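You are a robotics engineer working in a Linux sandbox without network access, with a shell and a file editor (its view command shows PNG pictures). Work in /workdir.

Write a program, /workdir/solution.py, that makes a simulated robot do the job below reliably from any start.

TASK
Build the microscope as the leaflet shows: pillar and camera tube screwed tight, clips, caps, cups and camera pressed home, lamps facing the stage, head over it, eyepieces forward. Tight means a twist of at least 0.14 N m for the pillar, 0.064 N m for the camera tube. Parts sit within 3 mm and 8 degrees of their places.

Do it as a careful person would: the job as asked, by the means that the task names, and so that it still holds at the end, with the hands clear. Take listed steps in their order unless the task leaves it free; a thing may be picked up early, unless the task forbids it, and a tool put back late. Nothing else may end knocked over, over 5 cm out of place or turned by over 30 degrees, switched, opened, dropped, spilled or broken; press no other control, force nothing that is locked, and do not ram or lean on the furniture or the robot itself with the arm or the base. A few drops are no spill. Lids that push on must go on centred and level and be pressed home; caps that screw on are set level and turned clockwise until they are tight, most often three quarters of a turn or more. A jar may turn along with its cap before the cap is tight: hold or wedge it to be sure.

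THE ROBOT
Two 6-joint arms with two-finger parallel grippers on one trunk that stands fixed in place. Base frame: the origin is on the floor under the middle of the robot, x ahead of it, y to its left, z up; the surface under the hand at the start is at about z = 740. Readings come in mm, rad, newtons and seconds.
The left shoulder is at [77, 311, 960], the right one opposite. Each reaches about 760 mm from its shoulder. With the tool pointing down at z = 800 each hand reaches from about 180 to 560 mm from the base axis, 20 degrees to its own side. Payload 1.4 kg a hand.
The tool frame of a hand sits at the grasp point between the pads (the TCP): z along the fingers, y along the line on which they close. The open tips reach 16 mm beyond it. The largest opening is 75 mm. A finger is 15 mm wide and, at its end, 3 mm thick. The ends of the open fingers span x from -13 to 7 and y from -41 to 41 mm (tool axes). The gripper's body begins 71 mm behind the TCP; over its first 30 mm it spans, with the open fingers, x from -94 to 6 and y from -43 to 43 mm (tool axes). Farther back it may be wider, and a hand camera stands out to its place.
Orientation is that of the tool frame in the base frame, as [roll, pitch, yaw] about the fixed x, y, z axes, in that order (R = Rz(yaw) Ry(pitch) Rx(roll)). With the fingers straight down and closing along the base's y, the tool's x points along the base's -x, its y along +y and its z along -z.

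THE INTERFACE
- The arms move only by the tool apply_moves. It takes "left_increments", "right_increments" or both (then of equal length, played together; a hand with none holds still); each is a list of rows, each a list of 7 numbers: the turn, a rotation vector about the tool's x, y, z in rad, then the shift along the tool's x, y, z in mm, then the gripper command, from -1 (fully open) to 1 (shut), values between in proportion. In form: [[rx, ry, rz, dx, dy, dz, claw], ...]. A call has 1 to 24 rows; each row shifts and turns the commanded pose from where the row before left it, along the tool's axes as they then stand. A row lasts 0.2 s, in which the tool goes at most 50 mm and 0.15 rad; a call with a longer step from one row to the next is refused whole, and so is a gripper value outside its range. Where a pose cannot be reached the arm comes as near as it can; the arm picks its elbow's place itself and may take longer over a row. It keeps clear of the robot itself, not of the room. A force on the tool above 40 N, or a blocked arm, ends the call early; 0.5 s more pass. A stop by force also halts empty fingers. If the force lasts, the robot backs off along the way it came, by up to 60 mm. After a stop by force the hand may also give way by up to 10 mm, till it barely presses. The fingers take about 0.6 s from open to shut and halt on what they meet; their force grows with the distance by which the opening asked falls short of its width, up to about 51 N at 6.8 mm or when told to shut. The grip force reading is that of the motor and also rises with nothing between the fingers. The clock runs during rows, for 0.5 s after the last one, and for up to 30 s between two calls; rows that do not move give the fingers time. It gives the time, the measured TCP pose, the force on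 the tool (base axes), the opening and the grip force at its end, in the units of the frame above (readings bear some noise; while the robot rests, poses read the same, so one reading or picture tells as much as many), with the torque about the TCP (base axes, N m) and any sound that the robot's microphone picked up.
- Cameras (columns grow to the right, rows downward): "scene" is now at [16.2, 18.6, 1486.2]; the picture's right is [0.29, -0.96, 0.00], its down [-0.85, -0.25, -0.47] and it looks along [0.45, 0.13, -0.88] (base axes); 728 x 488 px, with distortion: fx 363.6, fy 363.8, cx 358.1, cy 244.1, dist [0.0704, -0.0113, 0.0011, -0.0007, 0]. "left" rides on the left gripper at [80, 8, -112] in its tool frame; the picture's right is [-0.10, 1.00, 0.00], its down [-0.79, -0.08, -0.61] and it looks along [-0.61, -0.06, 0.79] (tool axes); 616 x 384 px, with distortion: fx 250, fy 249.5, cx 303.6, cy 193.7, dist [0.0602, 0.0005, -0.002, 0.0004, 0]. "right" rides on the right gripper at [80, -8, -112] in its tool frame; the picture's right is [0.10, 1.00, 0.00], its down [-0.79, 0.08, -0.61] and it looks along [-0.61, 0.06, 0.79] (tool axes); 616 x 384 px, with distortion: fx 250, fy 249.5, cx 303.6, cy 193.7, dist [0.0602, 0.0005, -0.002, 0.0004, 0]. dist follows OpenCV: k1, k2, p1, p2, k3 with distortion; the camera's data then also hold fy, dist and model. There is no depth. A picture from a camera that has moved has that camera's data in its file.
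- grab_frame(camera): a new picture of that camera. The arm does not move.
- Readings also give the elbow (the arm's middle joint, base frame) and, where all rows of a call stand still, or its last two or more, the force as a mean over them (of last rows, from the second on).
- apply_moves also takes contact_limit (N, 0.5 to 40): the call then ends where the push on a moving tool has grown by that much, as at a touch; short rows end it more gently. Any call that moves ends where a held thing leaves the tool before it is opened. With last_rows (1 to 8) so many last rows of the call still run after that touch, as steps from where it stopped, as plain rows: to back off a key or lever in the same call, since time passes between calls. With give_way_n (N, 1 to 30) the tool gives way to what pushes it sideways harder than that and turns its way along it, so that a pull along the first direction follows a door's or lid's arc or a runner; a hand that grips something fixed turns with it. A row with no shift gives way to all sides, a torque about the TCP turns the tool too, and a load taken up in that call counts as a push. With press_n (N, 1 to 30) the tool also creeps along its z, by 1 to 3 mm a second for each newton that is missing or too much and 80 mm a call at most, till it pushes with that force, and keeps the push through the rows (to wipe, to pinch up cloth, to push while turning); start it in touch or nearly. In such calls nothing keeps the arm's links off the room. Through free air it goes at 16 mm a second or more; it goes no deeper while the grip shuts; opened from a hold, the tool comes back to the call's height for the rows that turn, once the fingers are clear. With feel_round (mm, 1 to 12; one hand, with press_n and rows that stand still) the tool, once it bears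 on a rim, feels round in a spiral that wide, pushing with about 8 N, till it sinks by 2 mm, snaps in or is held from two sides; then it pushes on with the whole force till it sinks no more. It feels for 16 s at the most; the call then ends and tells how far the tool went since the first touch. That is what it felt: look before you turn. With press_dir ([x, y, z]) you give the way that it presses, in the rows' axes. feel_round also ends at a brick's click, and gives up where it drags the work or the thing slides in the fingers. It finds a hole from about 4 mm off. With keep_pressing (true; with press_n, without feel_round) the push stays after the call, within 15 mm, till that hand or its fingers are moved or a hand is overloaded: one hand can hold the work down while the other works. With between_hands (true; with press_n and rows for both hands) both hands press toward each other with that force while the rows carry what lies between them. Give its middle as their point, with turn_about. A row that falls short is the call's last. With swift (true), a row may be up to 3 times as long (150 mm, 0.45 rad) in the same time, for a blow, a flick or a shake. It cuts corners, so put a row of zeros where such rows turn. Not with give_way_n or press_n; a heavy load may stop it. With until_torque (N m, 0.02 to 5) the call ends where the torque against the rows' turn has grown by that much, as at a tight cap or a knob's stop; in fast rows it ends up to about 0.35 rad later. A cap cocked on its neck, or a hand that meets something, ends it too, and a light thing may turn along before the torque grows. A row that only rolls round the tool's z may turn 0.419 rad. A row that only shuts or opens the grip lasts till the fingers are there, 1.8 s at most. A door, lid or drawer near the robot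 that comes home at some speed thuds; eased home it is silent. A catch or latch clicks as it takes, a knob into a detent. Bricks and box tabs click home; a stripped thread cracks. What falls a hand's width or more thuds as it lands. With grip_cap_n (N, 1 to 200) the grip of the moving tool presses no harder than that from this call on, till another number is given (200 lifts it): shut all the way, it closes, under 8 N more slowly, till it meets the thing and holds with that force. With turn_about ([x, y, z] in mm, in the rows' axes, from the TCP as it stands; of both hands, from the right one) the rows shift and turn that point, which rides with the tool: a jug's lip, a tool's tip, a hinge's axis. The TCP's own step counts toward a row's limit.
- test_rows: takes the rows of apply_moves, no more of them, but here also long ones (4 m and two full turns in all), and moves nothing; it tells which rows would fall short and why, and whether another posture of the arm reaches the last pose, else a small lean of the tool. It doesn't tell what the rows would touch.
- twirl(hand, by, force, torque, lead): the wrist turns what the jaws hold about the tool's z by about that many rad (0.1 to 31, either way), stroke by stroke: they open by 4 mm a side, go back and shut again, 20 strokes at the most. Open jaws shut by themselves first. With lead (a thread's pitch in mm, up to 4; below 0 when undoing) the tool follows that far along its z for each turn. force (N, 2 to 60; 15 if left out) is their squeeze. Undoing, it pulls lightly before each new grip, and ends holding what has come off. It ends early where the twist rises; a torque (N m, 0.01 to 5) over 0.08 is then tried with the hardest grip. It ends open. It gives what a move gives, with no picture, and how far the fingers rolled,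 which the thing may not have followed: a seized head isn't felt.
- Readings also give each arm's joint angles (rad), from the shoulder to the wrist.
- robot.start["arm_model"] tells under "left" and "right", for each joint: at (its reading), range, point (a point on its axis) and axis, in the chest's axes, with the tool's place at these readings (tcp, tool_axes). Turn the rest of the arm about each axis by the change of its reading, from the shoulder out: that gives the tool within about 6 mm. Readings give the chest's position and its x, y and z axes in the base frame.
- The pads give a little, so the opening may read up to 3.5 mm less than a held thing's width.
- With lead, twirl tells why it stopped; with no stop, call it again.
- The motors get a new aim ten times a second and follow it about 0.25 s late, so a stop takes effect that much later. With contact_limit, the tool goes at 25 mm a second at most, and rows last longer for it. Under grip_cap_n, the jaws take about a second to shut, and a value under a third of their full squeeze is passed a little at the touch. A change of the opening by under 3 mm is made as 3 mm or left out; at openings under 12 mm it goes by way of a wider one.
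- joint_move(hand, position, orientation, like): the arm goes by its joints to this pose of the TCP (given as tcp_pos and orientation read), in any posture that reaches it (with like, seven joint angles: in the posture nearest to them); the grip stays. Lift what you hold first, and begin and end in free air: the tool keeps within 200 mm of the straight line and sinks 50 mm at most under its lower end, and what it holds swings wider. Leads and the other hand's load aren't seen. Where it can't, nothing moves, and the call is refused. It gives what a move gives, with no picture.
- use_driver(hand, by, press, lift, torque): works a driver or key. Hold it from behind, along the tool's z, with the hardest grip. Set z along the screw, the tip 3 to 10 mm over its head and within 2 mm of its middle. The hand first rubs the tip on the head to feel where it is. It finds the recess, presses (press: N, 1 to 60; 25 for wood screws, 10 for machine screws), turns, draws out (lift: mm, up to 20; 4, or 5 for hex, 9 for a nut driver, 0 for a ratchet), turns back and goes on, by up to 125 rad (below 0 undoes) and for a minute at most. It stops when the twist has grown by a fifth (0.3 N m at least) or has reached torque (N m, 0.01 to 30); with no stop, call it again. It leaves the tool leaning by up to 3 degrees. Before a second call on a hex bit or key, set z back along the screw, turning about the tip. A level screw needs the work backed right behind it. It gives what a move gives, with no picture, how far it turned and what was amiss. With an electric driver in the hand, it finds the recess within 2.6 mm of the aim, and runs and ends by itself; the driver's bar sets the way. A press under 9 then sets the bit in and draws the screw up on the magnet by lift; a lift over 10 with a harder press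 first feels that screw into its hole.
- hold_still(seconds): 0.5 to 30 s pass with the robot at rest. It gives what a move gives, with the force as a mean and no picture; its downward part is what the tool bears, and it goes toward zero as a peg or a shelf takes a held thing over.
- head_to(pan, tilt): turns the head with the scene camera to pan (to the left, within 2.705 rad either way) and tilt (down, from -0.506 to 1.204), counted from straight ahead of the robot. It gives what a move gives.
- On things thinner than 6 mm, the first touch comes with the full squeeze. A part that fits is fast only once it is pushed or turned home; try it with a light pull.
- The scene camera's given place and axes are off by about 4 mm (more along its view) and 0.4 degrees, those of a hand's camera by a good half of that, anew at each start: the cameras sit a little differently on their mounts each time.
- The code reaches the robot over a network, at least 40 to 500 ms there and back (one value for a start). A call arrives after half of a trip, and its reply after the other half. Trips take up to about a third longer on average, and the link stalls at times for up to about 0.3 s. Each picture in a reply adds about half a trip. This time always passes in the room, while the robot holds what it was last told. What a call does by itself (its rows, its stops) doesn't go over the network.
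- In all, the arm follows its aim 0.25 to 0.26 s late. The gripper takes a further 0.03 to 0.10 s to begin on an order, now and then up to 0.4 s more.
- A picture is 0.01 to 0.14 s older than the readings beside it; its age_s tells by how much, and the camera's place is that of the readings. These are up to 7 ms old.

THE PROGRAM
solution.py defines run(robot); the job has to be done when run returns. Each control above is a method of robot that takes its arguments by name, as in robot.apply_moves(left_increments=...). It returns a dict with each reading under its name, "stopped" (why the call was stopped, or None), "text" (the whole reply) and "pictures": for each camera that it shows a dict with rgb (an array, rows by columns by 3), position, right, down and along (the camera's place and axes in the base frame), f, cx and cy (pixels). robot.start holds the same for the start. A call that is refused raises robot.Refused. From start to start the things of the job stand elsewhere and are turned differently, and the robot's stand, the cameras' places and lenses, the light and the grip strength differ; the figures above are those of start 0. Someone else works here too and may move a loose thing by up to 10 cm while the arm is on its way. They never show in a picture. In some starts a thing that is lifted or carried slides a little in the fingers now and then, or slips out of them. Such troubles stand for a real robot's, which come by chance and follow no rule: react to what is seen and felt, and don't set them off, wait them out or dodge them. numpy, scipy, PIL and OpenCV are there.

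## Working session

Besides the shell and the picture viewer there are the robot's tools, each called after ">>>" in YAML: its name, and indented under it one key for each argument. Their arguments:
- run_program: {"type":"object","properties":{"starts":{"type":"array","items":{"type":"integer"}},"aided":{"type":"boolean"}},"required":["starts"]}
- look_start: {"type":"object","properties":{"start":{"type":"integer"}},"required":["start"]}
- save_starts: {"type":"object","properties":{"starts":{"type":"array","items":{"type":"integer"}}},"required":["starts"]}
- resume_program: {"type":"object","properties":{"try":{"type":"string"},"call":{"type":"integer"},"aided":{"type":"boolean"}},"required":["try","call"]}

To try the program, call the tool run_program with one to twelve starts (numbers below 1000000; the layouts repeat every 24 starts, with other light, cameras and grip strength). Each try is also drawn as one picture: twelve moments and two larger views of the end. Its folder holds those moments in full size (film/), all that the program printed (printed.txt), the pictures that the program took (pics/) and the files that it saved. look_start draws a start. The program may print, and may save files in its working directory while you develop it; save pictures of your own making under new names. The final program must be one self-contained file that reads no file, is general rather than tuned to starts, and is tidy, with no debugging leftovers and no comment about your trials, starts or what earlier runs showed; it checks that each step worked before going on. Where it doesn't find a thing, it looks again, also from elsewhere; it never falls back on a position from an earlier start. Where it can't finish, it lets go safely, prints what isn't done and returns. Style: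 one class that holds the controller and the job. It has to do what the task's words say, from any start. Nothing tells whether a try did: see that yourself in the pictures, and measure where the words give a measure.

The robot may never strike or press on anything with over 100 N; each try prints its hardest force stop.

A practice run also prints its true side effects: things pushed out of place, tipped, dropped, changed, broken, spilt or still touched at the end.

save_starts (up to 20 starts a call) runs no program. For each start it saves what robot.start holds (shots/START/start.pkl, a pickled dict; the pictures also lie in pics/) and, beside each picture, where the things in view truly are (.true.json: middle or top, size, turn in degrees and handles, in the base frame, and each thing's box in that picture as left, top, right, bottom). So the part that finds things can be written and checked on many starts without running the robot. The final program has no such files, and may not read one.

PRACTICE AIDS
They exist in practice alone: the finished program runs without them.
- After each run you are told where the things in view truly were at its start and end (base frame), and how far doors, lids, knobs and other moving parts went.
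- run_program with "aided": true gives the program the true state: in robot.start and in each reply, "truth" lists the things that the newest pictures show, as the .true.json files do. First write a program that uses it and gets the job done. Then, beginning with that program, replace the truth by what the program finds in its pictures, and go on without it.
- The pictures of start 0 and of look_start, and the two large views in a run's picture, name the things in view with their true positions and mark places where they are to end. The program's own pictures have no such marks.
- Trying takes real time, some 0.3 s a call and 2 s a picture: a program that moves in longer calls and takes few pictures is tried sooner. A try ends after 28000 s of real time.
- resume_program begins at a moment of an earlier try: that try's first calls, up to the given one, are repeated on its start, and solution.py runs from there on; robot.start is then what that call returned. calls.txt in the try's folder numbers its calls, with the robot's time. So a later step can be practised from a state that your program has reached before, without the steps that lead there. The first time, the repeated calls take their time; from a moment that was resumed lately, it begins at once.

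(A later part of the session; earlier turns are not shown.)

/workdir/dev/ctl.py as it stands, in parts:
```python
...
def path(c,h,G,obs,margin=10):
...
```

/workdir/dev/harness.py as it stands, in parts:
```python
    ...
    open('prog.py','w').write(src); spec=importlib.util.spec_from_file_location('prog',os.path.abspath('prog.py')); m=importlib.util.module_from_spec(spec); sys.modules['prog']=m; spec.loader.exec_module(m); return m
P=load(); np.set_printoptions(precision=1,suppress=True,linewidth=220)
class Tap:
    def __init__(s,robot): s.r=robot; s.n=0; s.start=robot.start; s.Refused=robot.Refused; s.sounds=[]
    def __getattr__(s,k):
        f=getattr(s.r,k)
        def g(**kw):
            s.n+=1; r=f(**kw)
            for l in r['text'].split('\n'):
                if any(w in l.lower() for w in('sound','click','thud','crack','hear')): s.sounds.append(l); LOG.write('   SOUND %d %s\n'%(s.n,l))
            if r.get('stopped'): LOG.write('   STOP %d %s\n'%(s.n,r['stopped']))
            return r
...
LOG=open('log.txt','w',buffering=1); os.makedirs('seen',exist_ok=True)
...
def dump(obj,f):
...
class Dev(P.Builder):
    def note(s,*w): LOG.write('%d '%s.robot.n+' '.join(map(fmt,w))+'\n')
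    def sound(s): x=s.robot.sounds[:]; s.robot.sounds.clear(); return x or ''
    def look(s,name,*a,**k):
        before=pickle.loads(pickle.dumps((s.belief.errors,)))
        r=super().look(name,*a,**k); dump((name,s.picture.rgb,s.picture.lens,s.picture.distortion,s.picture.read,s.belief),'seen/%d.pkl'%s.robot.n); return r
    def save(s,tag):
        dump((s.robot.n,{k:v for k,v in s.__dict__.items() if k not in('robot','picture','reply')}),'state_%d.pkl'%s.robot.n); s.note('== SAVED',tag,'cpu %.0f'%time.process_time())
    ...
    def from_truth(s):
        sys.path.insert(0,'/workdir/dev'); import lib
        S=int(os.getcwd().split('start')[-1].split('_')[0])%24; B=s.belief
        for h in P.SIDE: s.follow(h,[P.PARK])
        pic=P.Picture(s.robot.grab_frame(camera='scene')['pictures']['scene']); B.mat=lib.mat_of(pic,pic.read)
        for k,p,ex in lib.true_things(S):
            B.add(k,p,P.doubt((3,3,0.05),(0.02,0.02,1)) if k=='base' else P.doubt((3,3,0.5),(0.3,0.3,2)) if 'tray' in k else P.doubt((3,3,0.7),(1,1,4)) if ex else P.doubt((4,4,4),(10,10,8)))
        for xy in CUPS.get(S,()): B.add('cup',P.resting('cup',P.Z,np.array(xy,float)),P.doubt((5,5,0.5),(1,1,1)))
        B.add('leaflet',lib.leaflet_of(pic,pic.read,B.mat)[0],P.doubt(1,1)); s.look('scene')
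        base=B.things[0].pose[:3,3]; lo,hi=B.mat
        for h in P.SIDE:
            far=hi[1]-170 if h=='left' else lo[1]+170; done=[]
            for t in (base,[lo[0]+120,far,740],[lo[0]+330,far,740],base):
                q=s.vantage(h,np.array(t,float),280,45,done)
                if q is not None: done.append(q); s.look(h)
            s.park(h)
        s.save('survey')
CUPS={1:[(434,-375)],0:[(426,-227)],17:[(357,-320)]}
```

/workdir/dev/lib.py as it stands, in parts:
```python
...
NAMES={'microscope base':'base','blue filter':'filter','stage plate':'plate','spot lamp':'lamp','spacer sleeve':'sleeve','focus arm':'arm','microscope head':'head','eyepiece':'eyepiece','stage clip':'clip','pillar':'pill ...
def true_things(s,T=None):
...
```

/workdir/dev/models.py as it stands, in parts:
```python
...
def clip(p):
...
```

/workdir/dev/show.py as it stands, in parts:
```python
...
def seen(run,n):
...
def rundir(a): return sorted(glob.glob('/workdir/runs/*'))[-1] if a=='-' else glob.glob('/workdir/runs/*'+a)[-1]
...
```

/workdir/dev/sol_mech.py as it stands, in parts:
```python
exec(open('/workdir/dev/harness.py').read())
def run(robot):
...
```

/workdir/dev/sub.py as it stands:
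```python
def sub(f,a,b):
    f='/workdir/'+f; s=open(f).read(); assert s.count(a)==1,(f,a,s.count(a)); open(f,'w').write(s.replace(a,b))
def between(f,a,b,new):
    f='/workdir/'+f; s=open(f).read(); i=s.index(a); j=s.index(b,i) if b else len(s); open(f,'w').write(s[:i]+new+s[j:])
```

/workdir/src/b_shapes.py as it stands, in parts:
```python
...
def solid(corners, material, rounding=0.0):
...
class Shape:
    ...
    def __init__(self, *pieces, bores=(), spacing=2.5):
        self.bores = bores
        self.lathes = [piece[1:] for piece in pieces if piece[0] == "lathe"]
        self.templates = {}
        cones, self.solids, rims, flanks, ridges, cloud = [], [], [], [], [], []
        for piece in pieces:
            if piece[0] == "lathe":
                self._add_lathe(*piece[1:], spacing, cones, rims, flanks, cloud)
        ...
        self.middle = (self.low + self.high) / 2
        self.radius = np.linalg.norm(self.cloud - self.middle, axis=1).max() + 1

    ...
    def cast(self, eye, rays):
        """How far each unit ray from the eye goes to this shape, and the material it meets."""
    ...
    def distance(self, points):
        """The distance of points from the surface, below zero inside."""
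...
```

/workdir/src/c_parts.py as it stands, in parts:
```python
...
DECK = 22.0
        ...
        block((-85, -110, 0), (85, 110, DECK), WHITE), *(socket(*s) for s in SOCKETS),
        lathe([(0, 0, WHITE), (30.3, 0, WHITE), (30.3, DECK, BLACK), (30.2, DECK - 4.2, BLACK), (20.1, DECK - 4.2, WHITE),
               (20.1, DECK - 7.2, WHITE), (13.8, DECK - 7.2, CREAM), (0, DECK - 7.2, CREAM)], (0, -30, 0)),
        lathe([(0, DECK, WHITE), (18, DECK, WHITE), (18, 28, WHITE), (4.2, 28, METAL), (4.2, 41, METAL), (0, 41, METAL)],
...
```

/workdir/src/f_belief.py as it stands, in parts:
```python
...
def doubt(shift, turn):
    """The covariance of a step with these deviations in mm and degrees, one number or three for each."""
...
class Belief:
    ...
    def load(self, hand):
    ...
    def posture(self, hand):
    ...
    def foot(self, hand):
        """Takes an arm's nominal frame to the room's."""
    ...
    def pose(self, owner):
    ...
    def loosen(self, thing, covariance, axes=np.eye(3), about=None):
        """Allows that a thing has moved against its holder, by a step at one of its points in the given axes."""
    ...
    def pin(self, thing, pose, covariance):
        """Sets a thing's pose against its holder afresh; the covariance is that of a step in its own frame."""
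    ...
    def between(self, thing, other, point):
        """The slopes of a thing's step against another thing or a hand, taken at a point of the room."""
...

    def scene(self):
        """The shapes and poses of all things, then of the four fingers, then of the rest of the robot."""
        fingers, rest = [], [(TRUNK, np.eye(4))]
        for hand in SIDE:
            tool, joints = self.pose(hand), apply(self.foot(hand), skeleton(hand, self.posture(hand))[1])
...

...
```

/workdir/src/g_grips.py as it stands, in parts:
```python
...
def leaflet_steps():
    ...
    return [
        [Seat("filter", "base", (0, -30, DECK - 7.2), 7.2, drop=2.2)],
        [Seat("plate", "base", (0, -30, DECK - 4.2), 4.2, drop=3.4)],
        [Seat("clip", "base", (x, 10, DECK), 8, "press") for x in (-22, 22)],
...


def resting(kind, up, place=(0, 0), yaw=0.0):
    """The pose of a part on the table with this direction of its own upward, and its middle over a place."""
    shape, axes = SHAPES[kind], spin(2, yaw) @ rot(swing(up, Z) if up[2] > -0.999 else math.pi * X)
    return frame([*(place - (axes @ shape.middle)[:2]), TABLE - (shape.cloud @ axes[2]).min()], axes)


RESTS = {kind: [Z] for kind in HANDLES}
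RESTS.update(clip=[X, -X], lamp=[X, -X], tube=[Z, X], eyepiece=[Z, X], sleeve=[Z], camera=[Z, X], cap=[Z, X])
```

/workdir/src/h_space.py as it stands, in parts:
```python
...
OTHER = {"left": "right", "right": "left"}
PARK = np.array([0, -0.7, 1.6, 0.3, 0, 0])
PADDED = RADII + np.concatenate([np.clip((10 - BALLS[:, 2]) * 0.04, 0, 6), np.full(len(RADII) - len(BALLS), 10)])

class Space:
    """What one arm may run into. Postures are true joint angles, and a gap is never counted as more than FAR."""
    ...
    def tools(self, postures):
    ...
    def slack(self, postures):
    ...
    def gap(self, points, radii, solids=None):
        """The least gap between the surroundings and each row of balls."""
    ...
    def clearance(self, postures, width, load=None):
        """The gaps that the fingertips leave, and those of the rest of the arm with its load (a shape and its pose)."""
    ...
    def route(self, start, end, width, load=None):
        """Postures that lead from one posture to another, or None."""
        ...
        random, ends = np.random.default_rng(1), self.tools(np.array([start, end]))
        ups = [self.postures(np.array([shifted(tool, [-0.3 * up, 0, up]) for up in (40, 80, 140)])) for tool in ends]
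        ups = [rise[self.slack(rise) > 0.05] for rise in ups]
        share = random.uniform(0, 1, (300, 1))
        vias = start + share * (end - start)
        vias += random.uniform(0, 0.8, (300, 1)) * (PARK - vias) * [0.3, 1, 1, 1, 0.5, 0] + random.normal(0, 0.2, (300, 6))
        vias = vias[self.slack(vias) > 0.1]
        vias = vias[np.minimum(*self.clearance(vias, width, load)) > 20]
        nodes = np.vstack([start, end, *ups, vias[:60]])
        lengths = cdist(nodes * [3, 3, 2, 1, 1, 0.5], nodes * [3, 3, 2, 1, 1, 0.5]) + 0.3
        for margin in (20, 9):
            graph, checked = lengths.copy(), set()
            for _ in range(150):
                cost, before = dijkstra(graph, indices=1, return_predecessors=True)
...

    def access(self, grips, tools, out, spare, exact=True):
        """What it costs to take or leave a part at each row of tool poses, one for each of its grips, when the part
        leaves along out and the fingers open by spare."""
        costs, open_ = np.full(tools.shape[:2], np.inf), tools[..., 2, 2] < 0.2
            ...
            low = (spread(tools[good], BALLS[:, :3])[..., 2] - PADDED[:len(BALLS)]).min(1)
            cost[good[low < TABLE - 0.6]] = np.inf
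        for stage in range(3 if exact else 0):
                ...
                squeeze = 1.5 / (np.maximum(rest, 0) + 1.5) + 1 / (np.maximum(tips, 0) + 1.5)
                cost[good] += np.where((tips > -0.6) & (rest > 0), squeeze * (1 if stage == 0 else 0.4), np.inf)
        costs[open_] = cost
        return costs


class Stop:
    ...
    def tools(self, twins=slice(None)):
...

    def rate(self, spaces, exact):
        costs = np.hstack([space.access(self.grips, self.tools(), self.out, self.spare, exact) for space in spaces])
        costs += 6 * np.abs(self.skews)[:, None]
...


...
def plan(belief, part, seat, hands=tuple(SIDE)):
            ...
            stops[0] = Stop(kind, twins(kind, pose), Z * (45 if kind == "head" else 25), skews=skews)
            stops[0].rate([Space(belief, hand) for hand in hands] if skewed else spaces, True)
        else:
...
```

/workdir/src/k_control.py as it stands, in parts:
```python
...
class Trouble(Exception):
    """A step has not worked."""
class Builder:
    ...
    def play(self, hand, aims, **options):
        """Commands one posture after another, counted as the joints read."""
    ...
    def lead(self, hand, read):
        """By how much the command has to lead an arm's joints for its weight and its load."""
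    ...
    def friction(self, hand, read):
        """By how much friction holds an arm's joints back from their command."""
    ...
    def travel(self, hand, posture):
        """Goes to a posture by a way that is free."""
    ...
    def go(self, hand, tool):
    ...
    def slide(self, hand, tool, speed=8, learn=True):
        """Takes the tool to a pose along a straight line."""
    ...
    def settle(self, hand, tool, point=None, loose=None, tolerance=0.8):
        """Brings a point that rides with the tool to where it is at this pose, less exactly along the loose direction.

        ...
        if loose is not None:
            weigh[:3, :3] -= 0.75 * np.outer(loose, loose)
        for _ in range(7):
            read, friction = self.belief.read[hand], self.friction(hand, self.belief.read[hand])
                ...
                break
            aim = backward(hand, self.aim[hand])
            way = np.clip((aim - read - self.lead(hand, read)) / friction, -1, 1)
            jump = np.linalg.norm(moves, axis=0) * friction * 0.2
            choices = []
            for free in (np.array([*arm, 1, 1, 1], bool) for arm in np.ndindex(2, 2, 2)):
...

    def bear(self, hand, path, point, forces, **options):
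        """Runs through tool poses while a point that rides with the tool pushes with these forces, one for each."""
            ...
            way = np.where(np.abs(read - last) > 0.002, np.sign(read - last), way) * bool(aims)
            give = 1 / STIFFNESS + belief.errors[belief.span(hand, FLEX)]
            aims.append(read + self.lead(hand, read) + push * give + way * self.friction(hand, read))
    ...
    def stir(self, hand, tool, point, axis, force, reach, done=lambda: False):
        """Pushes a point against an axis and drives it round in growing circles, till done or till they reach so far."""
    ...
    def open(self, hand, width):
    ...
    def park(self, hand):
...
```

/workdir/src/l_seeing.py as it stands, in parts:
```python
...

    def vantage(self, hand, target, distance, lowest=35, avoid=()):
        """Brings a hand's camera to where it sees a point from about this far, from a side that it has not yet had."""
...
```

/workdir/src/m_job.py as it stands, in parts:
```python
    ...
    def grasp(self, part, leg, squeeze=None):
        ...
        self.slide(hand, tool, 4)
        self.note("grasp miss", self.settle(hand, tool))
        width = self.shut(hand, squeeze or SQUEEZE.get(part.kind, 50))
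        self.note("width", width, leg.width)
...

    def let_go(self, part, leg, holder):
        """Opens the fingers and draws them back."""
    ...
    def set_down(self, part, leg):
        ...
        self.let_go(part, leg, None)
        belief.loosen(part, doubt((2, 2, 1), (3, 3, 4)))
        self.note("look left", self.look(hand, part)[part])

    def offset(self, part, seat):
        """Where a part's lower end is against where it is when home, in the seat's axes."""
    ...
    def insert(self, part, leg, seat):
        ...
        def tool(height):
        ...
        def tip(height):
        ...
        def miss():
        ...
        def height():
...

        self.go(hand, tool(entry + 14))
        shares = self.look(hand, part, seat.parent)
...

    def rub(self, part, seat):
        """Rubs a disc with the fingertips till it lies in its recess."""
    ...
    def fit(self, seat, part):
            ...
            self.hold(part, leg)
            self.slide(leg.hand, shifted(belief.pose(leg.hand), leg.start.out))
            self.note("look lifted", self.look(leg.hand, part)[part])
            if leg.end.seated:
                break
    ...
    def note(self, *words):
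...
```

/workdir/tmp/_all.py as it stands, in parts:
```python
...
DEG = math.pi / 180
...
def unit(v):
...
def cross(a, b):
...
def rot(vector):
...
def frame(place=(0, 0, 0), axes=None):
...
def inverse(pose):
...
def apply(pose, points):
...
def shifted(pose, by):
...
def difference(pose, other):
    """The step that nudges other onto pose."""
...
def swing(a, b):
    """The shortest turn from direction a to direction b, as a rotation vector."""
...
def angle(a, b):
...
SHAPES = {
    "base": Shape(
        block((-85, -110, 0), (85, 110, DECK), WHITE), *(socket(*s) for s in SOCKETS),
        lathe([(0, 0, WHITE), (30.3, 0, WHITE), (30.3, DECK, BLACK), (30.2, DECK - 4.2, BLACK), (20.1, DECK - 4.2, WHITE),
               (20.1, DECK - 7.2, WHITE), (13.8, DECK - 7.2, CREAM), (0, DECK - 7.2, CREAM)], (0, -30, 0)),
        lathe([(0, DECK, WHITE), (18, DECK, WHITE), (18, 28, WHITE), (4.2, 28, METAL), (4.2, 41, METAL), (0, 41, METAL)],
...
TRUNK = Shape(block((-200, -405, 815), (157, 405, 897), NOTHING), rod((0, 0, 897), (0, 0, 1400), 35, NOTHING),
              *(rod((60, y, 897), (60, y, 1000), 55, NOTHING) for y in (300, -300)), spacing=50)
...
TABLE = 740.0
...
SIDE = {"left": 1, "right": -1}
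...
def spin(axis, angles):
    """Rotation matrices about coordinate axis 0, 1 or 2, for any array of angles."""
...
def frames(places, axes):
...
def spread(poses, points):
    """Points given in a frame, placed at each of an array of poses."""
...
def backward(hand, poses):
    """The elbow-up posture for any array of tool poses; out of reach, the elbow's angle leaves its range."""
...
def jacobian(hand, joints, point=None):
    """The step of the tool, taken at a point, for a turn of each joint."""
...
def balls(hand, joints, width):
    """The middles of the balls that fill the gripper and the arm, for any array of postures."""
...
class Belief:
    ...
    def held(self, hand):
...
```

```bash
cd /workdir/dev && python -c "
import json;print(json.load(open('/workdir/shots/1/pics/000_scene.true.json'))['things'][1:3])" && python - <<'E'
from sub import *
between('src/g_grips.py','def resting(','RESTS = {','''def resting(kind, up, place=(0, 0), yaw=0.0):
    """The pose of a part that is laid on the table with this direction of its own upward, its middle over a place."""
    shape, axes = SHAPES[kind], spin(2, yaw) @ rot(swing(up, Z) if up[2] > -0.999 else math.pi * X)
    for _ in range(4):
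        down, (normals, depths) = -axes[2], shape.hull
        with np.errstate(divide="ignore"):
            face = normals[np.where(normals @ down > 0, depths / (normals @ down), np.inf).argmin()]
        axes = rot(swing(axes @ face, -Z)) @ axes
    return frame([*(place - (axes @ shape.middle)[:2]), TABLE - (shape.cloud @ axes[2]).min()], axes)


''')
sub('src/b_shapes.py','''        self.radius = np''','''        hull = ConvexHull(self.cloud).equations
        self.hull = hull[:, :3], -hull[:, 3] - hull[:, :3] @ self.sparse.mean(0)
        self.radius = np''')
# planner margins and sight
sub('src/h_space.py','def access(self, grips, tools, out, spare, exact=True):','def access(self, grips, tools, out, spare, exact=True, graze=0.3):')
sub('src/h_space.py','''leaves along out and the fingers open by spare."""''','''leaves along out, the fingers open by spare and their tips may graze what lies round it by so much."""''')
sub('src/h_space.py','low < TABLE - 0.6]]','low < TABLE - graze]]')
sub('src/h_space.py','(tips > -0.6) & (rest > 0)','(tips > -graze) & (rest > 0.5 - graze)')
sub('src/h_space.py','''        costs[open_] = cost
''','''        good = np.flatnonzero(np.isfinite(cost) & exact)
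        if len(good):
            cost[good] += np.clip(-self.gap(spread(tools[good], SIGHT), 8, self.solids[:-2]).min(1) / 6, 0, 1.5)
        costs[open_] = cost
''')
sub('src/h_space.py','PADDED =','SIGHT = np.linspace([18, 0, -15], [70, 0, -115], 9)\nPADDED =')
sub('src/h_space.py','def rate(self, spaces, exact):','def rate(self, spaces, exact, graze=0.3):')
sub('src/h_space.py','self.spare, exact) for','self.spare, exact, graze) for')
sub('src/h_space.py','if skewed else spaces, True)','if skewed else spaces, True, 1.2)')
sub('src/k_control.py','''    def bear(''','''    def fall(self, hand, point):
        """The step of a point that rides with the tool when the shoulder alone lowers it by a radian."""
        return self.belief.foot(hand)[:3, :3] @ jacobian(hand, self.belief.posture(hand), apply(inverse(self.belief.foot(hand)), point))[:3, 1]

    def dip(self, hand, turn):
        """Lowers the shoulder by an angle while friction holds the other joints, which makes for a sure path."""
        read, aim = self.belief.read[hand], backward(hand, self.aim[hand])
        rest = (aim + read + self.lead(hand, read)) / 2
        aims = np.tile(rest, (5, 1))
        aims[:, 1] = np.linspace(aim[1], (read + self.lead(hand, read) + self.friction(hand, read))[1] + turn, 6)[1:]
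        self.play(hand, aims)

    def bear(''')
sub('src/k_control.py','for _ in range(7):','for _ in range(7 if loose is None else 12):')
sub('src/k_control.py','0.75 * np.outer','0.8 * np.outer')
between('src/l_seeing.py','    def vantage(',None,'''    def vantage(self, hand, targets, distance, rises=(35, 90), avoid=()):
        """Brings a hand's camera to where it sees some points from about this far, across the lines of sight to avoid.

        Gives its line of sight, or None if there is no such place."""
        belief, count, targets = self.belief, 4000, np.reshape(targets, (-1, 3))
        space, random = Space(belief, hand), np.random.default_rng(len(avoid))
        far, rise = distance * random.uniform(0.8, 1.9, count), random.uniform(*rises, count) * DEG
        sight = spin(2, random.uniform(-math.pi, math.pi, count)) @ spin(1, math.pi / 2 + rise)
        axes = sight @ spin(2, random.uniform(-math.pi, math.pi, count)) @ spin(1, random.uniform(5, 25, count) * DEG)
        eyes = targets.mean(0) - far[:, None] * sight[..., 2]
        postures = space.postures(frames(eyes - axes @ [80, 0, -112], axes))
        merit = -np.abs(np.log(far / distance)) * 3 - 0.15 * np.linalg.norm(postures - belief.posture(hand), axis=1)
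        if len(avoid):
            merit -= 2.5 * ((sight[..., 2] @ np.transpose(avoid)) ** 2).max(1)
        order = np.argsort(-merit)
        order = order[space.slack(postures[order]) > 0.12][:250]
        order = order[np.minimum(*space.clearance(postures[order], belief.width[hand], self.load(hand))) > 20] if len(order) else order
        scene = [solid for solid in belief.scene(OTHER[hand]) if solid[0].distance(apply(inverse(solid[1]), targets)).min() > 3]
        for i in order[:60]:
            merit[i] -= 4 * np.mean(cast(scene, frame(eyes[i]), unit(targets - eyes[i]))[0] < np.linalg.norm(targets - eyes[i], axis=1) - 8)
        for i in sorted(order[:60], key=lambda i: -merit[i])[:5]:
            if space.route(belief.posture(hand), postures[i], belief.width[hand], self.load(hand)):
                self.travel(hand, postures[i])
                return sight[i, :, 2]
        return None

''')
sub('src/f_belief.py','def scene(self):','def scene(self, *hands):')
sub('src/f_belief.py','''of the rest of the robot."""
        fingers, rest = [], [(TRUNK, np.eye(4))]
        for hand in SIDE:''','''of the rest of the robot."""
        fingers, rest = [], [(TRUNK, np.eye(4))]
        for hand in hands or SIDE:''')
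sub('dev/harness.py','280,45,done','280,(45,90),done')
sub('src/m_job.py','''        belief.loosen(part, doubt((2, 2, 1), (3, 3, 4)))
''','''        belief.pin(part, leg.goal, np.zeros((6, 6)))
        belief.loosen(part, doubt((3, 3, 0.4), (1.5, 1.5, 5)))
''')
between('src/m_job.py','        self.go(hand, tool(entry + 14))','    def rub(','''        def watch():
            shares = [self.look(eye, part, seat.parent) for eye in eyes]
            slopes = belief.between(part, seat.parent, tip(height()))[:3]
            self.note("watch", [(s[part], s[seat.parent]) for s in shares], miss(), "sd", np.sqrt(np.diag(slopes @ belief.covariance @ slopes.T)))

        eyes = [hand]
        self.go(hand, tool(entry + 12))
        watch()
        sight = unit(tip(entry) - apply(belief.pose(hand), [80, 0, -112]))
        if self.vantage(OTHER[hand], [tip(entry + up) + 6 * side for up in (1, 8, 16) for side in (X, Y, -X, -Y)], 150, (15, 50), [sight, axis]) is not None:
            eyes.append(OTHER[hand])
        self.slide(hand, tool(entry + 6), 4)
        watch()
        self.note("in hand", difference(inverse(part.pose), leg.grip))
        fall = self.fall(hand, tip(entry))
        above = 3.5 * fall / (fall @ axis)
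        for _ in range(2):
            self.note("settled", self.settle(hand, shifted(tool(entry), above), tip(entry) + above, unit(fall), 0.5))
            before = miss()
            watch()
            if np.linalg.norm(cross((miss() - before)[:3], unit(fall))) < 0.5:
                break
        self.dip(hand, (height() - entry + (0.5 if seat.drop else 2)) / -(fall @ axis))
        self.note("entered", entry, miss())
        if seat.drop:
            return
        for force in (3, 3):
            self.bear(hand, [tool(height())] * 4, tip(height()), -force * axis)
            self.note("force", force, miss(), np.array(self.reply[hand + "_wrist_force"]), self.sound())
        watch()
        if height() > entry - 1.2:
            self.stir(hand, tool(height()), tip(height()), axis, 3, 3, lambda: height() < entry - 1.5)
            watch()
        if height() > entry - 1.2:
            raise Trouble("not in")
        self.park(OTHER[hand])
        eyes = [hand]
        if entry > 12:
            self.bear(hand, [tool(h) for h in np.linspace(height(), 1, 2 + int(height() / 5))], tip(height()), -2 * axis)
            self.note("slid", miss())
        before = 3
        for force in ((6, 9, 12, 15, 18, 21, 24, 27, 30) if seat.fit == "press" else (5, 5)):
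            self.bear(hand, [tool(height())] * 3, tip(height()), -np.linspace(before, force, 4)[1:, None] * axis)
            before, sound = force, self.sound()
            self.note("force", force, miss(), np.array(self.reply[hand + "_wrist_force"]), sound)
            if sound:
                break
        self.bear(hand, [tool(height())] * 4, tip(height()), -np.linspace(before, 0, 5)[1:, None] * axis)
        watch()

''')
sub('dev/harness.py','''            if r.get('stopped')''','''            if r.get('truth'): s.truth=r['truth']
            if r.get('stopped')''')
sub('dev/harness.py','s.sounds=[]\n','s.sounds=[]; s.truth=None\n')
sub('dev/harness.py','''        before=pickle.loads(pickle.dumps((s.belief.errors,)))
        r=super().look(name,*a,**k); dump(''','''        s.robot.truth=None; r=super().look(name,*a,**k)
        if a and s.robot.truth: s.against(a[0],name)
        dump(''')
sub('dev/harness.py','''    def save(''','''    def against(s,t,name):
        import lib; B=s.belief; T=s.robot.truth; T=T['things'] if isinstance(T,dict) else T
        def err(t):
            m=P.apply(B.pose(t),t.shape.middle); c=[x for x in T if lib.NAMES.get(x['name'])==t.kind]
            if not c: return None
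            x=min(c,key=lambda x:np.linalg.norm(m-x['centre'])); return m-x['centre'],x
        e,b=err(t),err(t.seat.parent if t.seat else B.things[0])
        if e and not os.environ.get('QUIET'): LOG.write('      %s: %s est-true %s base %s tilt %.1f/%s\\n'%(name[0],t.kind,e[0].round(1),b and b[0].round(1),P.angle(B.pose(t)[:3,2],P.Z)/P.DEG,e[1]['tilt']))
    def save(''')
sub('dev/harness.py',"        sys.path.insert(0,'/workdir/dev'); import lib","        import lib")
sub('dev/harness.py',"P=load();","sys.path.insert(0,'/workdir/dev'); P=load();")
E
cp sol_mech.py ../solution.py; OMP_NUM_THREADS=1 python -c "
from lib import *
for k in RESTS:
  for u in RESTS[k]: p=resting(k,u); print(k,u,p[2,:3].round(3),(apply(p,SHAPES[k].middle)[2]-740).round(1))"
```

```text
[{'name': 'blue filter', 'centre': [314.0, 437.0, 755.0], 'size': [40.0, 40.0, 3.0], 'yaw': -90.0, 'tilt': 0, 'foot_top_z': [754.0, 757.0], 'box': [193, 249, 211, 264]}, {'name': 'stage plate', 'centre': [314.0, 357.0, 756.0], 'size': [60.0, 60.0, 5.0], 'yaw': -90.0, 'tilt': 0, 'foot_top_z': [754.0, 759.0], 'box': [220, 248, 245, 271]}]
filter [0. 0. 1.] [0. 0. 1.] 1.5
plate [0. 0. 1.] [0. 0. 1.] 2.5
clip [1. 0. 0.] [1.   0.03 0.  ] 4.9
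clip [-1. -0. -0.] [-1.    0.03  0.  ] 4.9
lamp [1. 0. 0.] [ 1.   -0.06 -0.  ] 8.2
lamp [-1. -0. -0.] [-1.   -0.06 -0.  ] 8.2
pillar [0. 0. 1.] [0. 0. 1.] 79.0
sleeve [0. 0. 1.] [0. 0. 1.] 35.0
arm [0. 0. 1.] [0. 0. 1.] 23.0
cap [0. 0. 1.] [0. 0. 1.] 8.0
cap [1. 0. 0.] [ 0.99  0.12 -0.  ] 12.6
head [0. 0. 1.] [0. 0. 1.] 61.6
tube [0. 0. 1.] [0. 0. 1.] 19.6
tube [1. 0. 0.] [ 0.99 -0.1   0.  ] 14.7
camera [0. 0. 1.] [0. 0. 1.] 18.0
camera [1. 0. 0.] [1. 0. 0.] 18.3
eyepiece [0. 0. 1.] [0. 0. 1.] 23.7
eyepiece [1. 0. 0.] [ 0.99 -0.1  -0.  ] 14.2
cup [0. 0. 1.] [0. 0. 1.] 6.8
```

>>> run_program:
  starts: [1]
  aided: true

```text
start 1: the program ran to its end; ended at 329 s after 169 calls; force stops 0; side effects: ms clip0 is still touched; picture: runs/017_start1/film.png
truly, at the start (base frame, mm): microscope base middle [477.0, 32.0, 760.0], turned -85.0 degrees; blue filter middle [314.0, 437.0, 755.0], turned -90.0 degrees; stage plate middle [314.0, 357.0, 756.0], turned -90.0 degrees; spot lamp middle [406.0, 304.0, 749.0], turned -136.0 degrees; spot lamp middle [217.0, 173.0, 748.0], turned -2.0 degrees; spacer sleeve middle [581.0, 160.0, 775.0], turned 168.0 degrees; focus arm middle [528.0, 301.0, 763.0], turned -126.0 degrees; microscope head middle [501.0, -168.0, 811.0], turned -90.0 degrees; eyepiece middle [292.0, -184.0, 763.0], turned 124.0 degrees; eyepiece middle [290.0, 53.0, 763.0], turned -174.0 degrees; stage clip middle [501.0, 416.0, 745.0], turned -33.0 degrees; stage clip middle [365.0, 263.0, 750.0], turned -153.0 degrees; pillar middle [519.0, -268.0, 824.0], turned -90.0 degrees; pillar cap middle [379.0, -164.0, 748.0], turned -174.0 degrees; camera tube middle [307.0, -98.0, 755.0], turned 133.0 degrees; microscope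 camera middle [370.0, -222.0, 758.0], turned 128.0 degrees
truly, at the end (base frame, mm): microscope base middle [477.0, 32.0, 760.0], turned -85.0 degrees; stage plate middle [448.0, 30.0, 761.0], turned -72.0 degrees; spot lamp middle [406.0, 304.0, 749.0], turned -136.0 degrees; spot lamp middle [217.0, 173.0, 748.0], turned -2.0 degrees; spacer sleeve middle [581.0, 160.0, 775.0], turned 168.0 degrees; focus arm middle [463.0, 341.0, 763.0], turned -126.0 degrees; microscope head middle [501.0, -168.0, 811.0], turned -90.0 degrees; eyepiece middle [292.0, -184.0, 763.0], turned 124.0 degrees; eyepiece middle [290.0, 53.0, 763.0], turned -174.0 degrees; stage clip middle [502.0, 53.0, 768.0], turned 82.0 degrees; stage clip middle [365.0, 263.0, 750.0], turned -153.0 degrees; pillar middle [519.0, -268.0, 824.0], turned -90.0 degrees; pillar cap middle [379.0, -164.0, 748.0], turned -174.0 degrees; camera tube middle [307.0, -98.0, 755.0], turned 133.0 degrees; microscope camera middle [370.0, -222.0, 758.0], turned 128.0 degrees; eye cup middle [434.0, -375.0, 747.0], turned 177.0 degrees
```

```bash
cd /workdir && cat $(ls -d runs/* | tail -1)/log.txt | cut -c1-170
```

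```text
26 == SAVED survey cpu 3
26 plan filter 1.66 ((left 37.50))
      l: filter est-true [-0.6  3.6  0.4] base [0.9 0.5 0. ] tilt 0.6/0
30 look far 0.80
      l: filter est-true [-0.5  3.6  0.3] base [0.9 0.5 0. ] tilt 0.5/0
32 look near 0.80
40 grasp miss [1.0 0.0 0.1|0.1 0.1 0.2]
41 width 38.80 40.00
      l: filter est-true [-0.4  3.  -0.3] base [0.9 0.5 0. ] tilt 0.6/1
43 look lifted 0.82
      l: filter est-true [ 1.3  0.3 -0.1] base [0.9 0.5 0. ] tilt 1.6/2
46 watch ((0.80 0.77)) [2.4 -2.9 18.9|-0.8 -1.4 -0.2] sd [0.65 0.61 0.41]
      l: filter est-true [ 1.2 -0.6 -0.7] base [0.9 0.5 0. ] tilt 0.7/1
48 watch ((0.72 0.81)) [-3.7 -0.8 10.3|0.5 0.6 -0.7] sd [0.56 0.58 0.38]
48 in hand [1.8 -0.2 -0.6|0.2 -0.7 0.0]
50 settled [0.4 0.0 1.3|-0.2 -0.2 0.1]
      l: filter est-true [ 1.   0.  -0.7] base [0.9 0.5 0. ] tilt 0.4/0
51 watch ((0.66 0.80)) [1.1 -1.2 7.3|0.3 0.2 -0.1] sd [0.54 0.52 0.36]
52 entered 5.00 [0.4 -0.3 4.4|0.5 0.4 0.0]
      l: filter est-true [-0.2  1.3  1.5] base [0.9 0.5 0. ] tilt 1.7/0
55 look after 0.86 [-1.23 -1.07  2.71] 1.69 yaw -134.73
60 rub [-1.91 -0.99  3.73] 7.50
61 stir 0.75 [0.76 0.17 0.41] [ 2.4 -1.8  3. ]
62 stir 1.00 [0.01 1.48 0.15] [-5.2  3.3  0.9]
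63 stir 1.25 [0.39 1.75 0.54] [ 2.7 -2.3  2.1]
64 stir 1.50 [0.74 1.99 0.56] [ 4.  -3.6  2.3]
65 stir 1.75 [1.03 2.56 0.6 ] [ 0.7 -0.6  2.2]
66 stir 2.00 [-0.93  6.13  0.54] [ 3.1 -2.3  1.4]
66 rubbed [-2.83  5.14  4.27]
      l: filter est-true [0.5 1.2 1.9] base [0.9 0.6 0. ] tilt 4.2/0
69 look rubbed 0.85 [-0.98 -0.46  3.06] 4.18
69 == SAVED filter cpu 4
69 plan plate 1.67 ((left 30.00))
      l: plate est-true [-0.8  2.9 -0.2] base [0.8 0.6 0. ] tilt 0.1/0
72 look far 0.66
      l: plate est-true [-0.8  2.9 -0.2] base [0.8 0.5 0. ] tilt 0.1/0
74 look near 0.65
78 grasp miss [0.4 -0.2 0.1|-0.2 -0.1 -0.2]
79 width 58.60 60.00
      l: plate est-true [ 0.1  2.1 -0.1] base [0.7 0.4 0. ] tilt 0.5/0
81 look lifted 0.74
      l: plate est-true [ 0.4  0.  -0.3] base [0.7 0.5 0. ] tilt 0.6/0
83 watch ((0.77 0.79)) [0.4 0.7 13.5|0.6 0.2 -0.2] sd [0.42 0.41 0.37]
      l: plate est-true [ 0.5  0.3 -1. ] base [0.6 0.5 0. ] tilt 0.3/0
85 watch ((0.65 0.79)) [-1.5 -0.1 6.8|0.3 0.1 -0.2] sd [0.39 0.39 0.34]
85 in hand [-1.4 -0.8 0.4|0.3 -0.1 -0.0]
97 settled [0.2 -0.4 2.2|-0.2 0.6 -0.0]
      l: plate est-true [ 0.5 -0.1 -1.1] base [0.6 0.5 0. ] tilt 0.5/1
98 watch ((0.83 0.83)) [0.6 -0.5 1.7|0.0 -0.5 0.1] sd [0.38 0.36 0.32]
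99 entered 0.80 [0.4 -0.7 1.7|0.0 -0.5 0.1]
      l: plate est-true [-0.6  0.9  0.1] base [0.6 0.5 0. ] tilt 0.5/0
102 look after 0.87 [-0.69 -0.31  1.31] 0.53 yaw 14.98
107 rub [-1.75  1.22  2.89] 7.50
108 stir 0.75 [ 0.48  0.86 -0.03] [ 3.9 -2.2  3.9]
109 stir 1.00 [ 0.23  1.35 -0.23] [0.2 0.2 2.5]
110 stir 1.25 [ 0.18  2.19 -0.66] [ 0.1 -0.8  2. ]
111 stir 1.50 [ 0.64  2.12 -0.68] [-2.   0.6  3. ]
112 stir 1.75 [ 2.14  1.9  -0.22] [ 4.9 -3.6  3.8]
113 stir 2.00 [0.44 4.25 0.21] [ 1.7 -1.6  1.6]
113 rubbed [-1.31  5.47  3.11]
      l: plate est-true [-1.   1.3  0.2] base [0.6 0.6 0. ] tilt 1.3/0
116 look rubbed 0.87 [-1.05 -0.65  1.4 ] 1.26
116 == SAVED plate cpu 6
116 plan clip 7.02 ((left 44.99))
      l: clip est-true [-0.1  2.3 -0.9] base [0.6 0.6 0. ] tilt 90.6/90
120 look far 0.49
      l: clip est-true [-0.   2.3 -1. ] base [0.6 0.6 0. ] tilt 90.4/90
122 look near 0.47
130 grasp miss [-4.7 -2.5 -1.6|-2.0 0.9 -1.3]
131 width 9.60 11.00
      l: clip est-true [-2.6 -1.2  0.9] base [0.6 0.6 0. ] tilt 91.1/88
133 look lifted 0.50
      l: clip est-true [-0.3  2.3  5.4] base [0.6 0.7 0. ] tilt 0.1/3
136 watch ((0.39 0.84)) [0.6 1.0 19.6|0.0 0.0 -0.2] sd [0.37 0.62 0.74]
      l: clip est-true [0.3 1.3 4. ] base [0.6 0.7 0. ] tilt 0.7/3
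      r: clip est-true [0.2 1.1 3.4] base [0.6 0.7 0. ] tilt 1.3/3
141 watch ((0.45 0.79) (0.55 0.86)) [1.0 -0.7 13.6|-1.3 0.2 0.1] sd [0.32 0.36 0.39]
141 in hand [0.3 -0.4 -1.3|-0.8 -2.1 -1.1]
149 settled [0.0 0.5 0.1|0.2 0.1 0.1]
      l: clip est-true [-0.3  0.7  2.2] base [0.6 0.7 0. ] tilt 0.4/2
      r: clip est-true [-0.3  0.7  2. ] base [0.6 0.7 0. ] tilt 0.7/2
151 watch ((0.48 0.80) (0.53 0.86)) [1.5 -0.8 11.3|-0.6 0.3 -0.4] sd [0.3  0.29 0.32]
152 entered 8.00 [0.8 -0.9 10.8|-0.7 0.6 -0.4]
153 force 3 [1.0 -1.3 11.5|-1.0 0.2 -0.2] [3.5 0.8 3.1] 
154 force 3 [0.7 -1.3 12.0|-1.0 0.2 -0.2] [3.5 0.8 1.5] 
      l: clip est-true [-0.6  0.7  2.3] base [0.6 0.7 0. ] tilt 1.1/2
      r: clip est-true [-0.6  0.7  2.2] base [0.6 0.7 0. ] tilt 1.2/2
156 watch ((0.53 0.80) (0.56 0.86)) [1.1 -0.8 11.4|-1.2 0.3 -0.4] sd [0.28 0.26 0.29]
157 stir 0.90 [0.14 0.19 0.13] [-0.7 -0.5  2.9]
158 stir 1.40 [-0.34  0.17 -0.26] [-1.   0.   3.1]
159 stir 1.90 [ 0.6   1.21 -0.39] [2.2 0.  3.4]
160 stir 2.15 [ 0.42  1.21 -0.33] [ 4.2 -1.5  2.3]
161 stir 2.40 [ 0.73  1.6  -0.9 ] [ 3.8 -0.9  3.3]
162 stir 2.65 [ 1.73  1.64 -0.38] [ 3.7 -1.8  2.5]
163 stir 2.90 [-1.15  1.23 -0.62] [-0.1 -1.3  2.8]
164 stir 3.15 [-1.81  1.22 -0.84] [ 0.  -2.2  2.4]
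165 stir 3.40 [ 0.2   0.72 -0.31] [ 1.2 -1.7  4.2]
166 stir 3.65 [0.37 1.85 0.3 ] [ 3.5 -1.2  2.9]
167 stir 3.90 [-0.55  3.57 -4.69] [ 3.9 -2.9  0.3]
      l: clip est-true [-0.2  1.6  2.9] base [0.6 0.7 0. ] tilt 0.7/2
      r: clip est-true [-0.1  1.6  2.9] base [0.6 0.7 0. ] tilt 0.7/2
169 watch ((0.52 0.79) (0.35 0.86)) [-0.3 2.4 6.1|0.7 -0.3 -0.3] sd [0.3  0.28 0.38]
Traceback (most recent call last):
  File "solution.py", line 13, in run
    b.fit(seat,[t for t in B.things if t.kind==seat.kind and not t.seat][0]); b.save(seat.kind)
    ~~~~~^^^^^^^^^^^^^^^^^^^^^^^^^^^^^^^^^^^^^^^^^^^^^^^^^^^^^^^^^^^^^^^^^^^
  File "/workdir/runs/017_start1/prog.py", line 1701, in fit
    self.insert(part, leg, seat)
    ~~~~~~~~~~~^^^^^^^^^^^^^^^^^
  File "/workdir/runs/017_start1/prog.py", line 1635, in insert
    self.park(OTHER[hand])
    ~~~~~~~~~^^^^^^^^^^^^^
  File "/workdir/runs/017_start1/prog.py", line 1486, in park
    self.travel(hand, PARK)
    ~~~~~~~~~~~^^^^^^^^^^^^
  File "/workdir/runs/017_start1/prog.py", line 1383, in travel
    raise Trouble(f"the {hand} arm finds no free way")
prog.Trouble: the right arm finds no free way
```

```bash
cd /workdir/dev && S=360 C=4 python show.py - 122:clip 133:clip*.8 136:clip*.8 '141:clip*.8!' 141:clip*.8 150:clip*.8 151:clip*.8 169:clip*.8
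```

```text
(no output)
```

View /workdir/tmp/m.png

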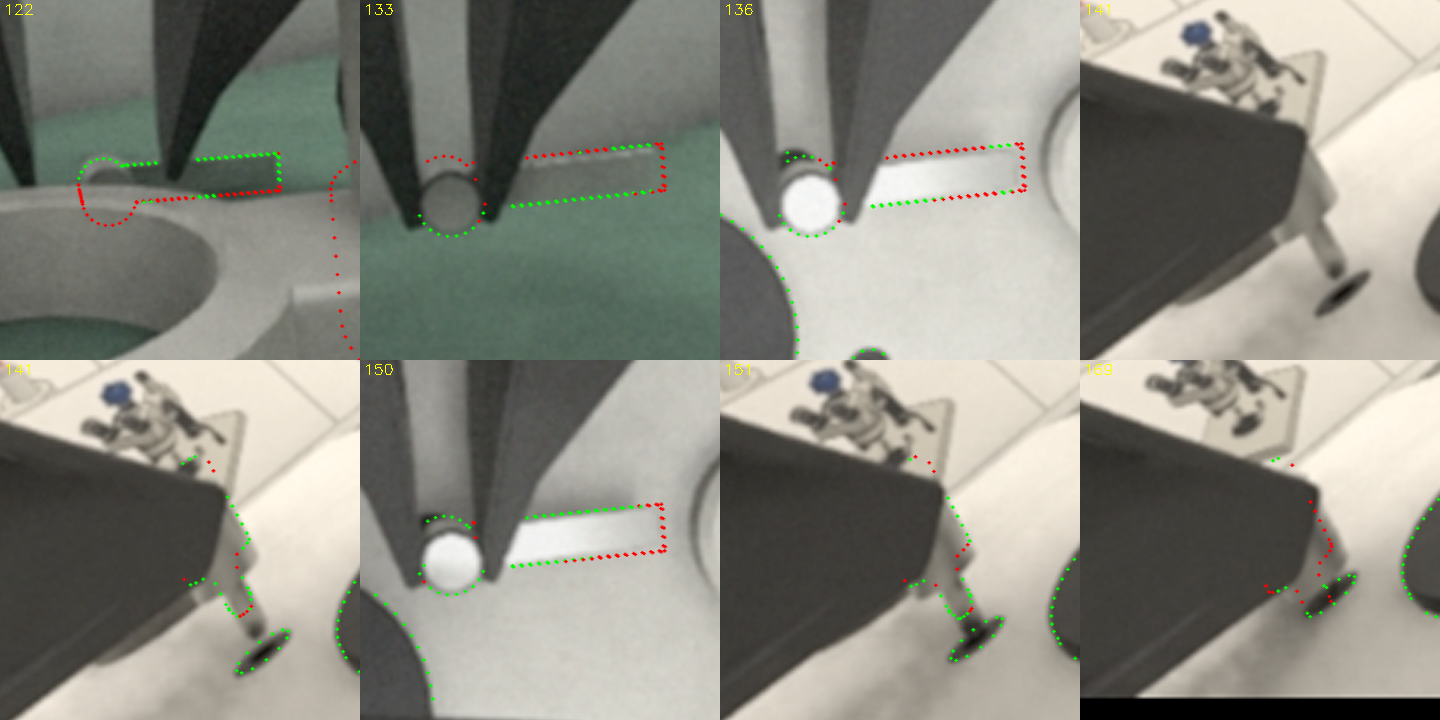

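```bash
cd /workdir/dev && cat > t30.py <<'E'
from show import *
name,p,B=seen(rundir('-'),169); S=Space(B,'right'); q=B.posture('right'); print(q,B.posture('left'),B.pose('right')[:3,3],B.pose('left')[:3,3])
for f in np.linspace(0,1,11): print(round(f,1),np.round(S.clearance((q+f*(PARK-q))[None],75),1).ravel(),end='; ')
g=S.gap(apply(S.foot,balls('right',q,75)),PADDED); print(g.argmin(),len(BALLS),g.min())
E
OMP_NUM_THREADS=1 python t30.py
```

```text
[0.93 0.81 1.7  0.1  1.13 1.67] [-0.2   1.02  1.43  0.68  0.72 -1.58] [461.77  22.4  824.62] [487.87  68.92 785.15]
0.0 [27.9 19.3]; 0.1 [ 20.5 -17.6]; 0.2 [30.  25.8]; 0.3 [30. 30.]; 0.4 [30. 30.]; 0.5 [30. 30.]; 0.6 [30. 30.]; 0.7 [30. 30.]; 0.8 [30. 30.]; 0.9 [30. 30.]; 1.0 [30. 30.]; 68 108 19.347313356669538
```

```bash
cd /workdir/dev && python - <<'E'
from sub import *
between('src/h_space.py','        ups = [self.postures','        share = random','''        steps = (unit(random.normal(0, 1, (2, 14, 3)) + Z - ends[:, None, :3, 2]) * random.uniform(30, 150, (2, 14, 1)))
        steps[:, :3], steps[:, 3:5] = np.outer([40, 80, 140], [-0.3, 0, 1]), -ends[:, None, :3, 2] * [[40], [90]]
        near = self.postures(frames(ends[:, None, :3, 3] + steps, ends[:, None, :3, :3])).reshape(-1, 6)
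''')
sub('src/h_space.py','''        vias = vias[self.slack(vias) > 0.1]
        vias = vias[np.minimum(*self.clearance(vias, width, load)) > 20]
        nodes = np.vstack([start, end, *ups, vias[:60]])
''','''        vias = np.vstack([near[self.slack(near) > 0.05], vias[self.slack(vias) > 0.1]])
        nodes = np.vstack([start, end, vias[np.minimum(*self.clearance(vias, width, load)) > 12][:90]])
''')
sub('src/h_space.py','for _ in range(150):','for _ in range(250):')
sub('src/l_seeing.py','''        order = order[space.slack(postures[order]) > 0.12][:250]
        order = order[np.minimum(*space.clearance(postures[order], belief.width[hand], self.load(hand))) > 20] if len(order) else order
''','''        order = order[space.slack(postures[order]) > 0.12]
        if len(order):
            order = order[np.minimum(*space.clearance(postures[order], belief.width[hand], self.load(hand))) > 22]
''')
sub('src/l_seeing.py','self.belief, 4000,','self.belief, 6000,')
sub('src/c_parts.py','(30.2, DECK - 4.2, BLACK), (20.1, DECK - 4.2, WHITE)','(30.2, DECK - 3.5, BLACK), (20.1, DECK - 3.5, WHITE)')
sub('src/c_parts.py','(20.1, DECK - 7.2, WHITE), (13.8, DECK - 7.2, CREAM), (0, DECK - 7.2, CREAM)','(20.1, DECK - 6.5, WHITE), (13.8, DECK - 6.5, CREAM), (0, DECK - 6.5, CREAM)')
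sub('src/g_grips.py','(0, -30, DECK - 7.2), 7.2, drop=2.2','(0, -30, DECK - 6.5), 6.5, drop=2.2')
sub('src/g_grips.py','(0, -30, DECK - 4.2), 4.2, drop=3.4','(0, -30, DECK - 3.5), 3.5, drop=2.7')
sub('src/k_control.py','''            give = 1''','''            way[1] = way[1] or 0.8 * np.clip(push[1] / 0.5, -1, 1)
            give = 1''')
sub('src/k_control.py','''            aim = backward(hand, self.aim[hand])
            way =''','''            aim = backward(hand, self.aim[hand])
            if np.abs((aim - read - self.lead(hand, read)) / friction).max() > 3:
                break
            way =''')
sub('src/m_job.py','''        self.note("grasp miss", self.settle(hand, tool))
''','''        miss = self.settle(hand, tool)
        self.note("grasp miss", miss)
        if np.linalg.norm(miss[:3]) > 3.5:
            self.slide(hand, belief.pose(hand) @ frame(-35 * Z), learn=False)
            raise Trouble(f"something is in the way at the {part.kind}")
''')
sub('src/m_job.py','''    def let_go(''','''    def slacken(self, part, leg, scale):
        """Allows that a part has slid and turned between the pads."""
        tool = self.belief.pose(leg.hand)
        self.belief.loosen(part, doubt(scale * np.array([1, 0.05, 1]), scale * np.array([0.1, 1.5, 0.1])), tool[:3, :3], leg.point)

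    def let_go(''')
sub('src/m_job.py','''        def watch():
            shares = [self.look(eye, part, seat.parent) for eye in eyes]''','''        def watch(scale=0.4):
            self.slacken(part, leg, scale)
            shares = [self.look(eye, seat.parent, part) for eye in eyes]''')
sub('src/m_job.py','''        self.go(hand, tool(entry + 12))
        watch()''','''        self.go(hand, tool(entry + 14))
        watch(2.5)''')
sub('src/m_job.py','''150, (15, 50), [sight, axis]) is not None:
            eyes.append(OTHER[hand])
''','''170, (15, 50), [sight, axis]) is not None:
            eyes.insert(0, OTHER[hand])
            watch(2.5)
''')
sub('src/m_job.py','''            self.slide(leg.hand, shifted(belief.pose(leg.hand), leg.start.out))
''','''            self.slide(leg.hand, shifted(belief.pose(leg.hand), leg.start.out))
            self.slacken(part, leg, 1.5)
''')
sub('src/m_job.py','''        if seat.drop:
            self.rub(part, seat)
''','''        if seat.drop and (self.offset(part, seat)[2] > 1.2 or angle(part.pose[:3, 2], Z) > 2.5 * DEG):
            self.rub(part, seat)
''')
sub('dev/harness.py','''        if a and s.robot.truth: s.against(a[0],name)
''','''        if s.robot.truth: s.moved()
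        if a and s.robot.truth: s.against(a[-1],name)
''')
sub('dev/harness.py','''    def against(''','''    def moved(s):
        import lib; B=s.belief; T=s.robot.truth; T=T['things'] if isinstance(T,dict) else T; mid=lambda t:P.apply(B.pose(t),t.shape.middle)
        for x in T:
            k=lib.NAMES.get(x['name']); ts=[t for t in B.things if t.kind==k]
            if k is None or any(np.linalg.norm(mid(t)-x['centre'])<16 for t in ts): continue
            ts=[t for t in ts if t.holder is None and np.linalg.norm(mid(t)-x['centre'])<125]; p=lib.true_things(0,[x])[0][1]
            if ts: B.pin(ts[0],p,P.doubt(3,3)); s.note('MOVED',k)
            elif k=='cup' and sum(t.kind==k for t in B.things)<2: B.add(k,p,P.doubt((3,3,0.5),1)); s.note('NEW',k)
    def against(''')
sub('dev/harness.py',"if e and not os.environ.get('QUIET'): LOG.write('      %s: %s est-true %s base %s tilt %.1f/%s\\n'%(name[0],t.kind,e[0].round(1),b and b[0].round(1),P.angle(B.pose(t)[:3,2],P.Z)/P.DEG,e[1]['tilt']))",
 "if e: s.err=' ~%s tilt %.0f/%s'%((e[0]-(b[0] if b else 0)).round(1),P.angle(B.pose(t)[:3,2],P.Z)/P.DEG,e[1]['tilt'])")
sub('dev/harness.py',"' '.join(map(fmt,w))+'\\n')\n    def sound","' '.join(map(fmt,w))+s.err+'\\n'); s.err=''\n    err=''\n    def sound")
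sub('dev/harness.py','(434,-375)]','(434,-375),(224,-151)]')
sub('dev/sol_mech.py','''                b.fit(seat,[t for t in B.things if t.kind==seat.kind and not t.seat][0]); b.save(seat.kind)
''','''                for k in range(3):
                    try: b.fit(seat,[t for t in B.things if t.kind==seat.kind and not t.seat][0]); break
                    except P.Trouble as e:
                        if k==2 or any(B.held(h) for h in P.SIDE): raise
                        b.note('TROUBLE',e)
                b.save(seat.kind)
''')
E
cp sol_mech.py ../solution.py; echo "UPTO=4; STATE='017_start1/state_116.pkl'" > cfg.py
```

```text
(no output)
```

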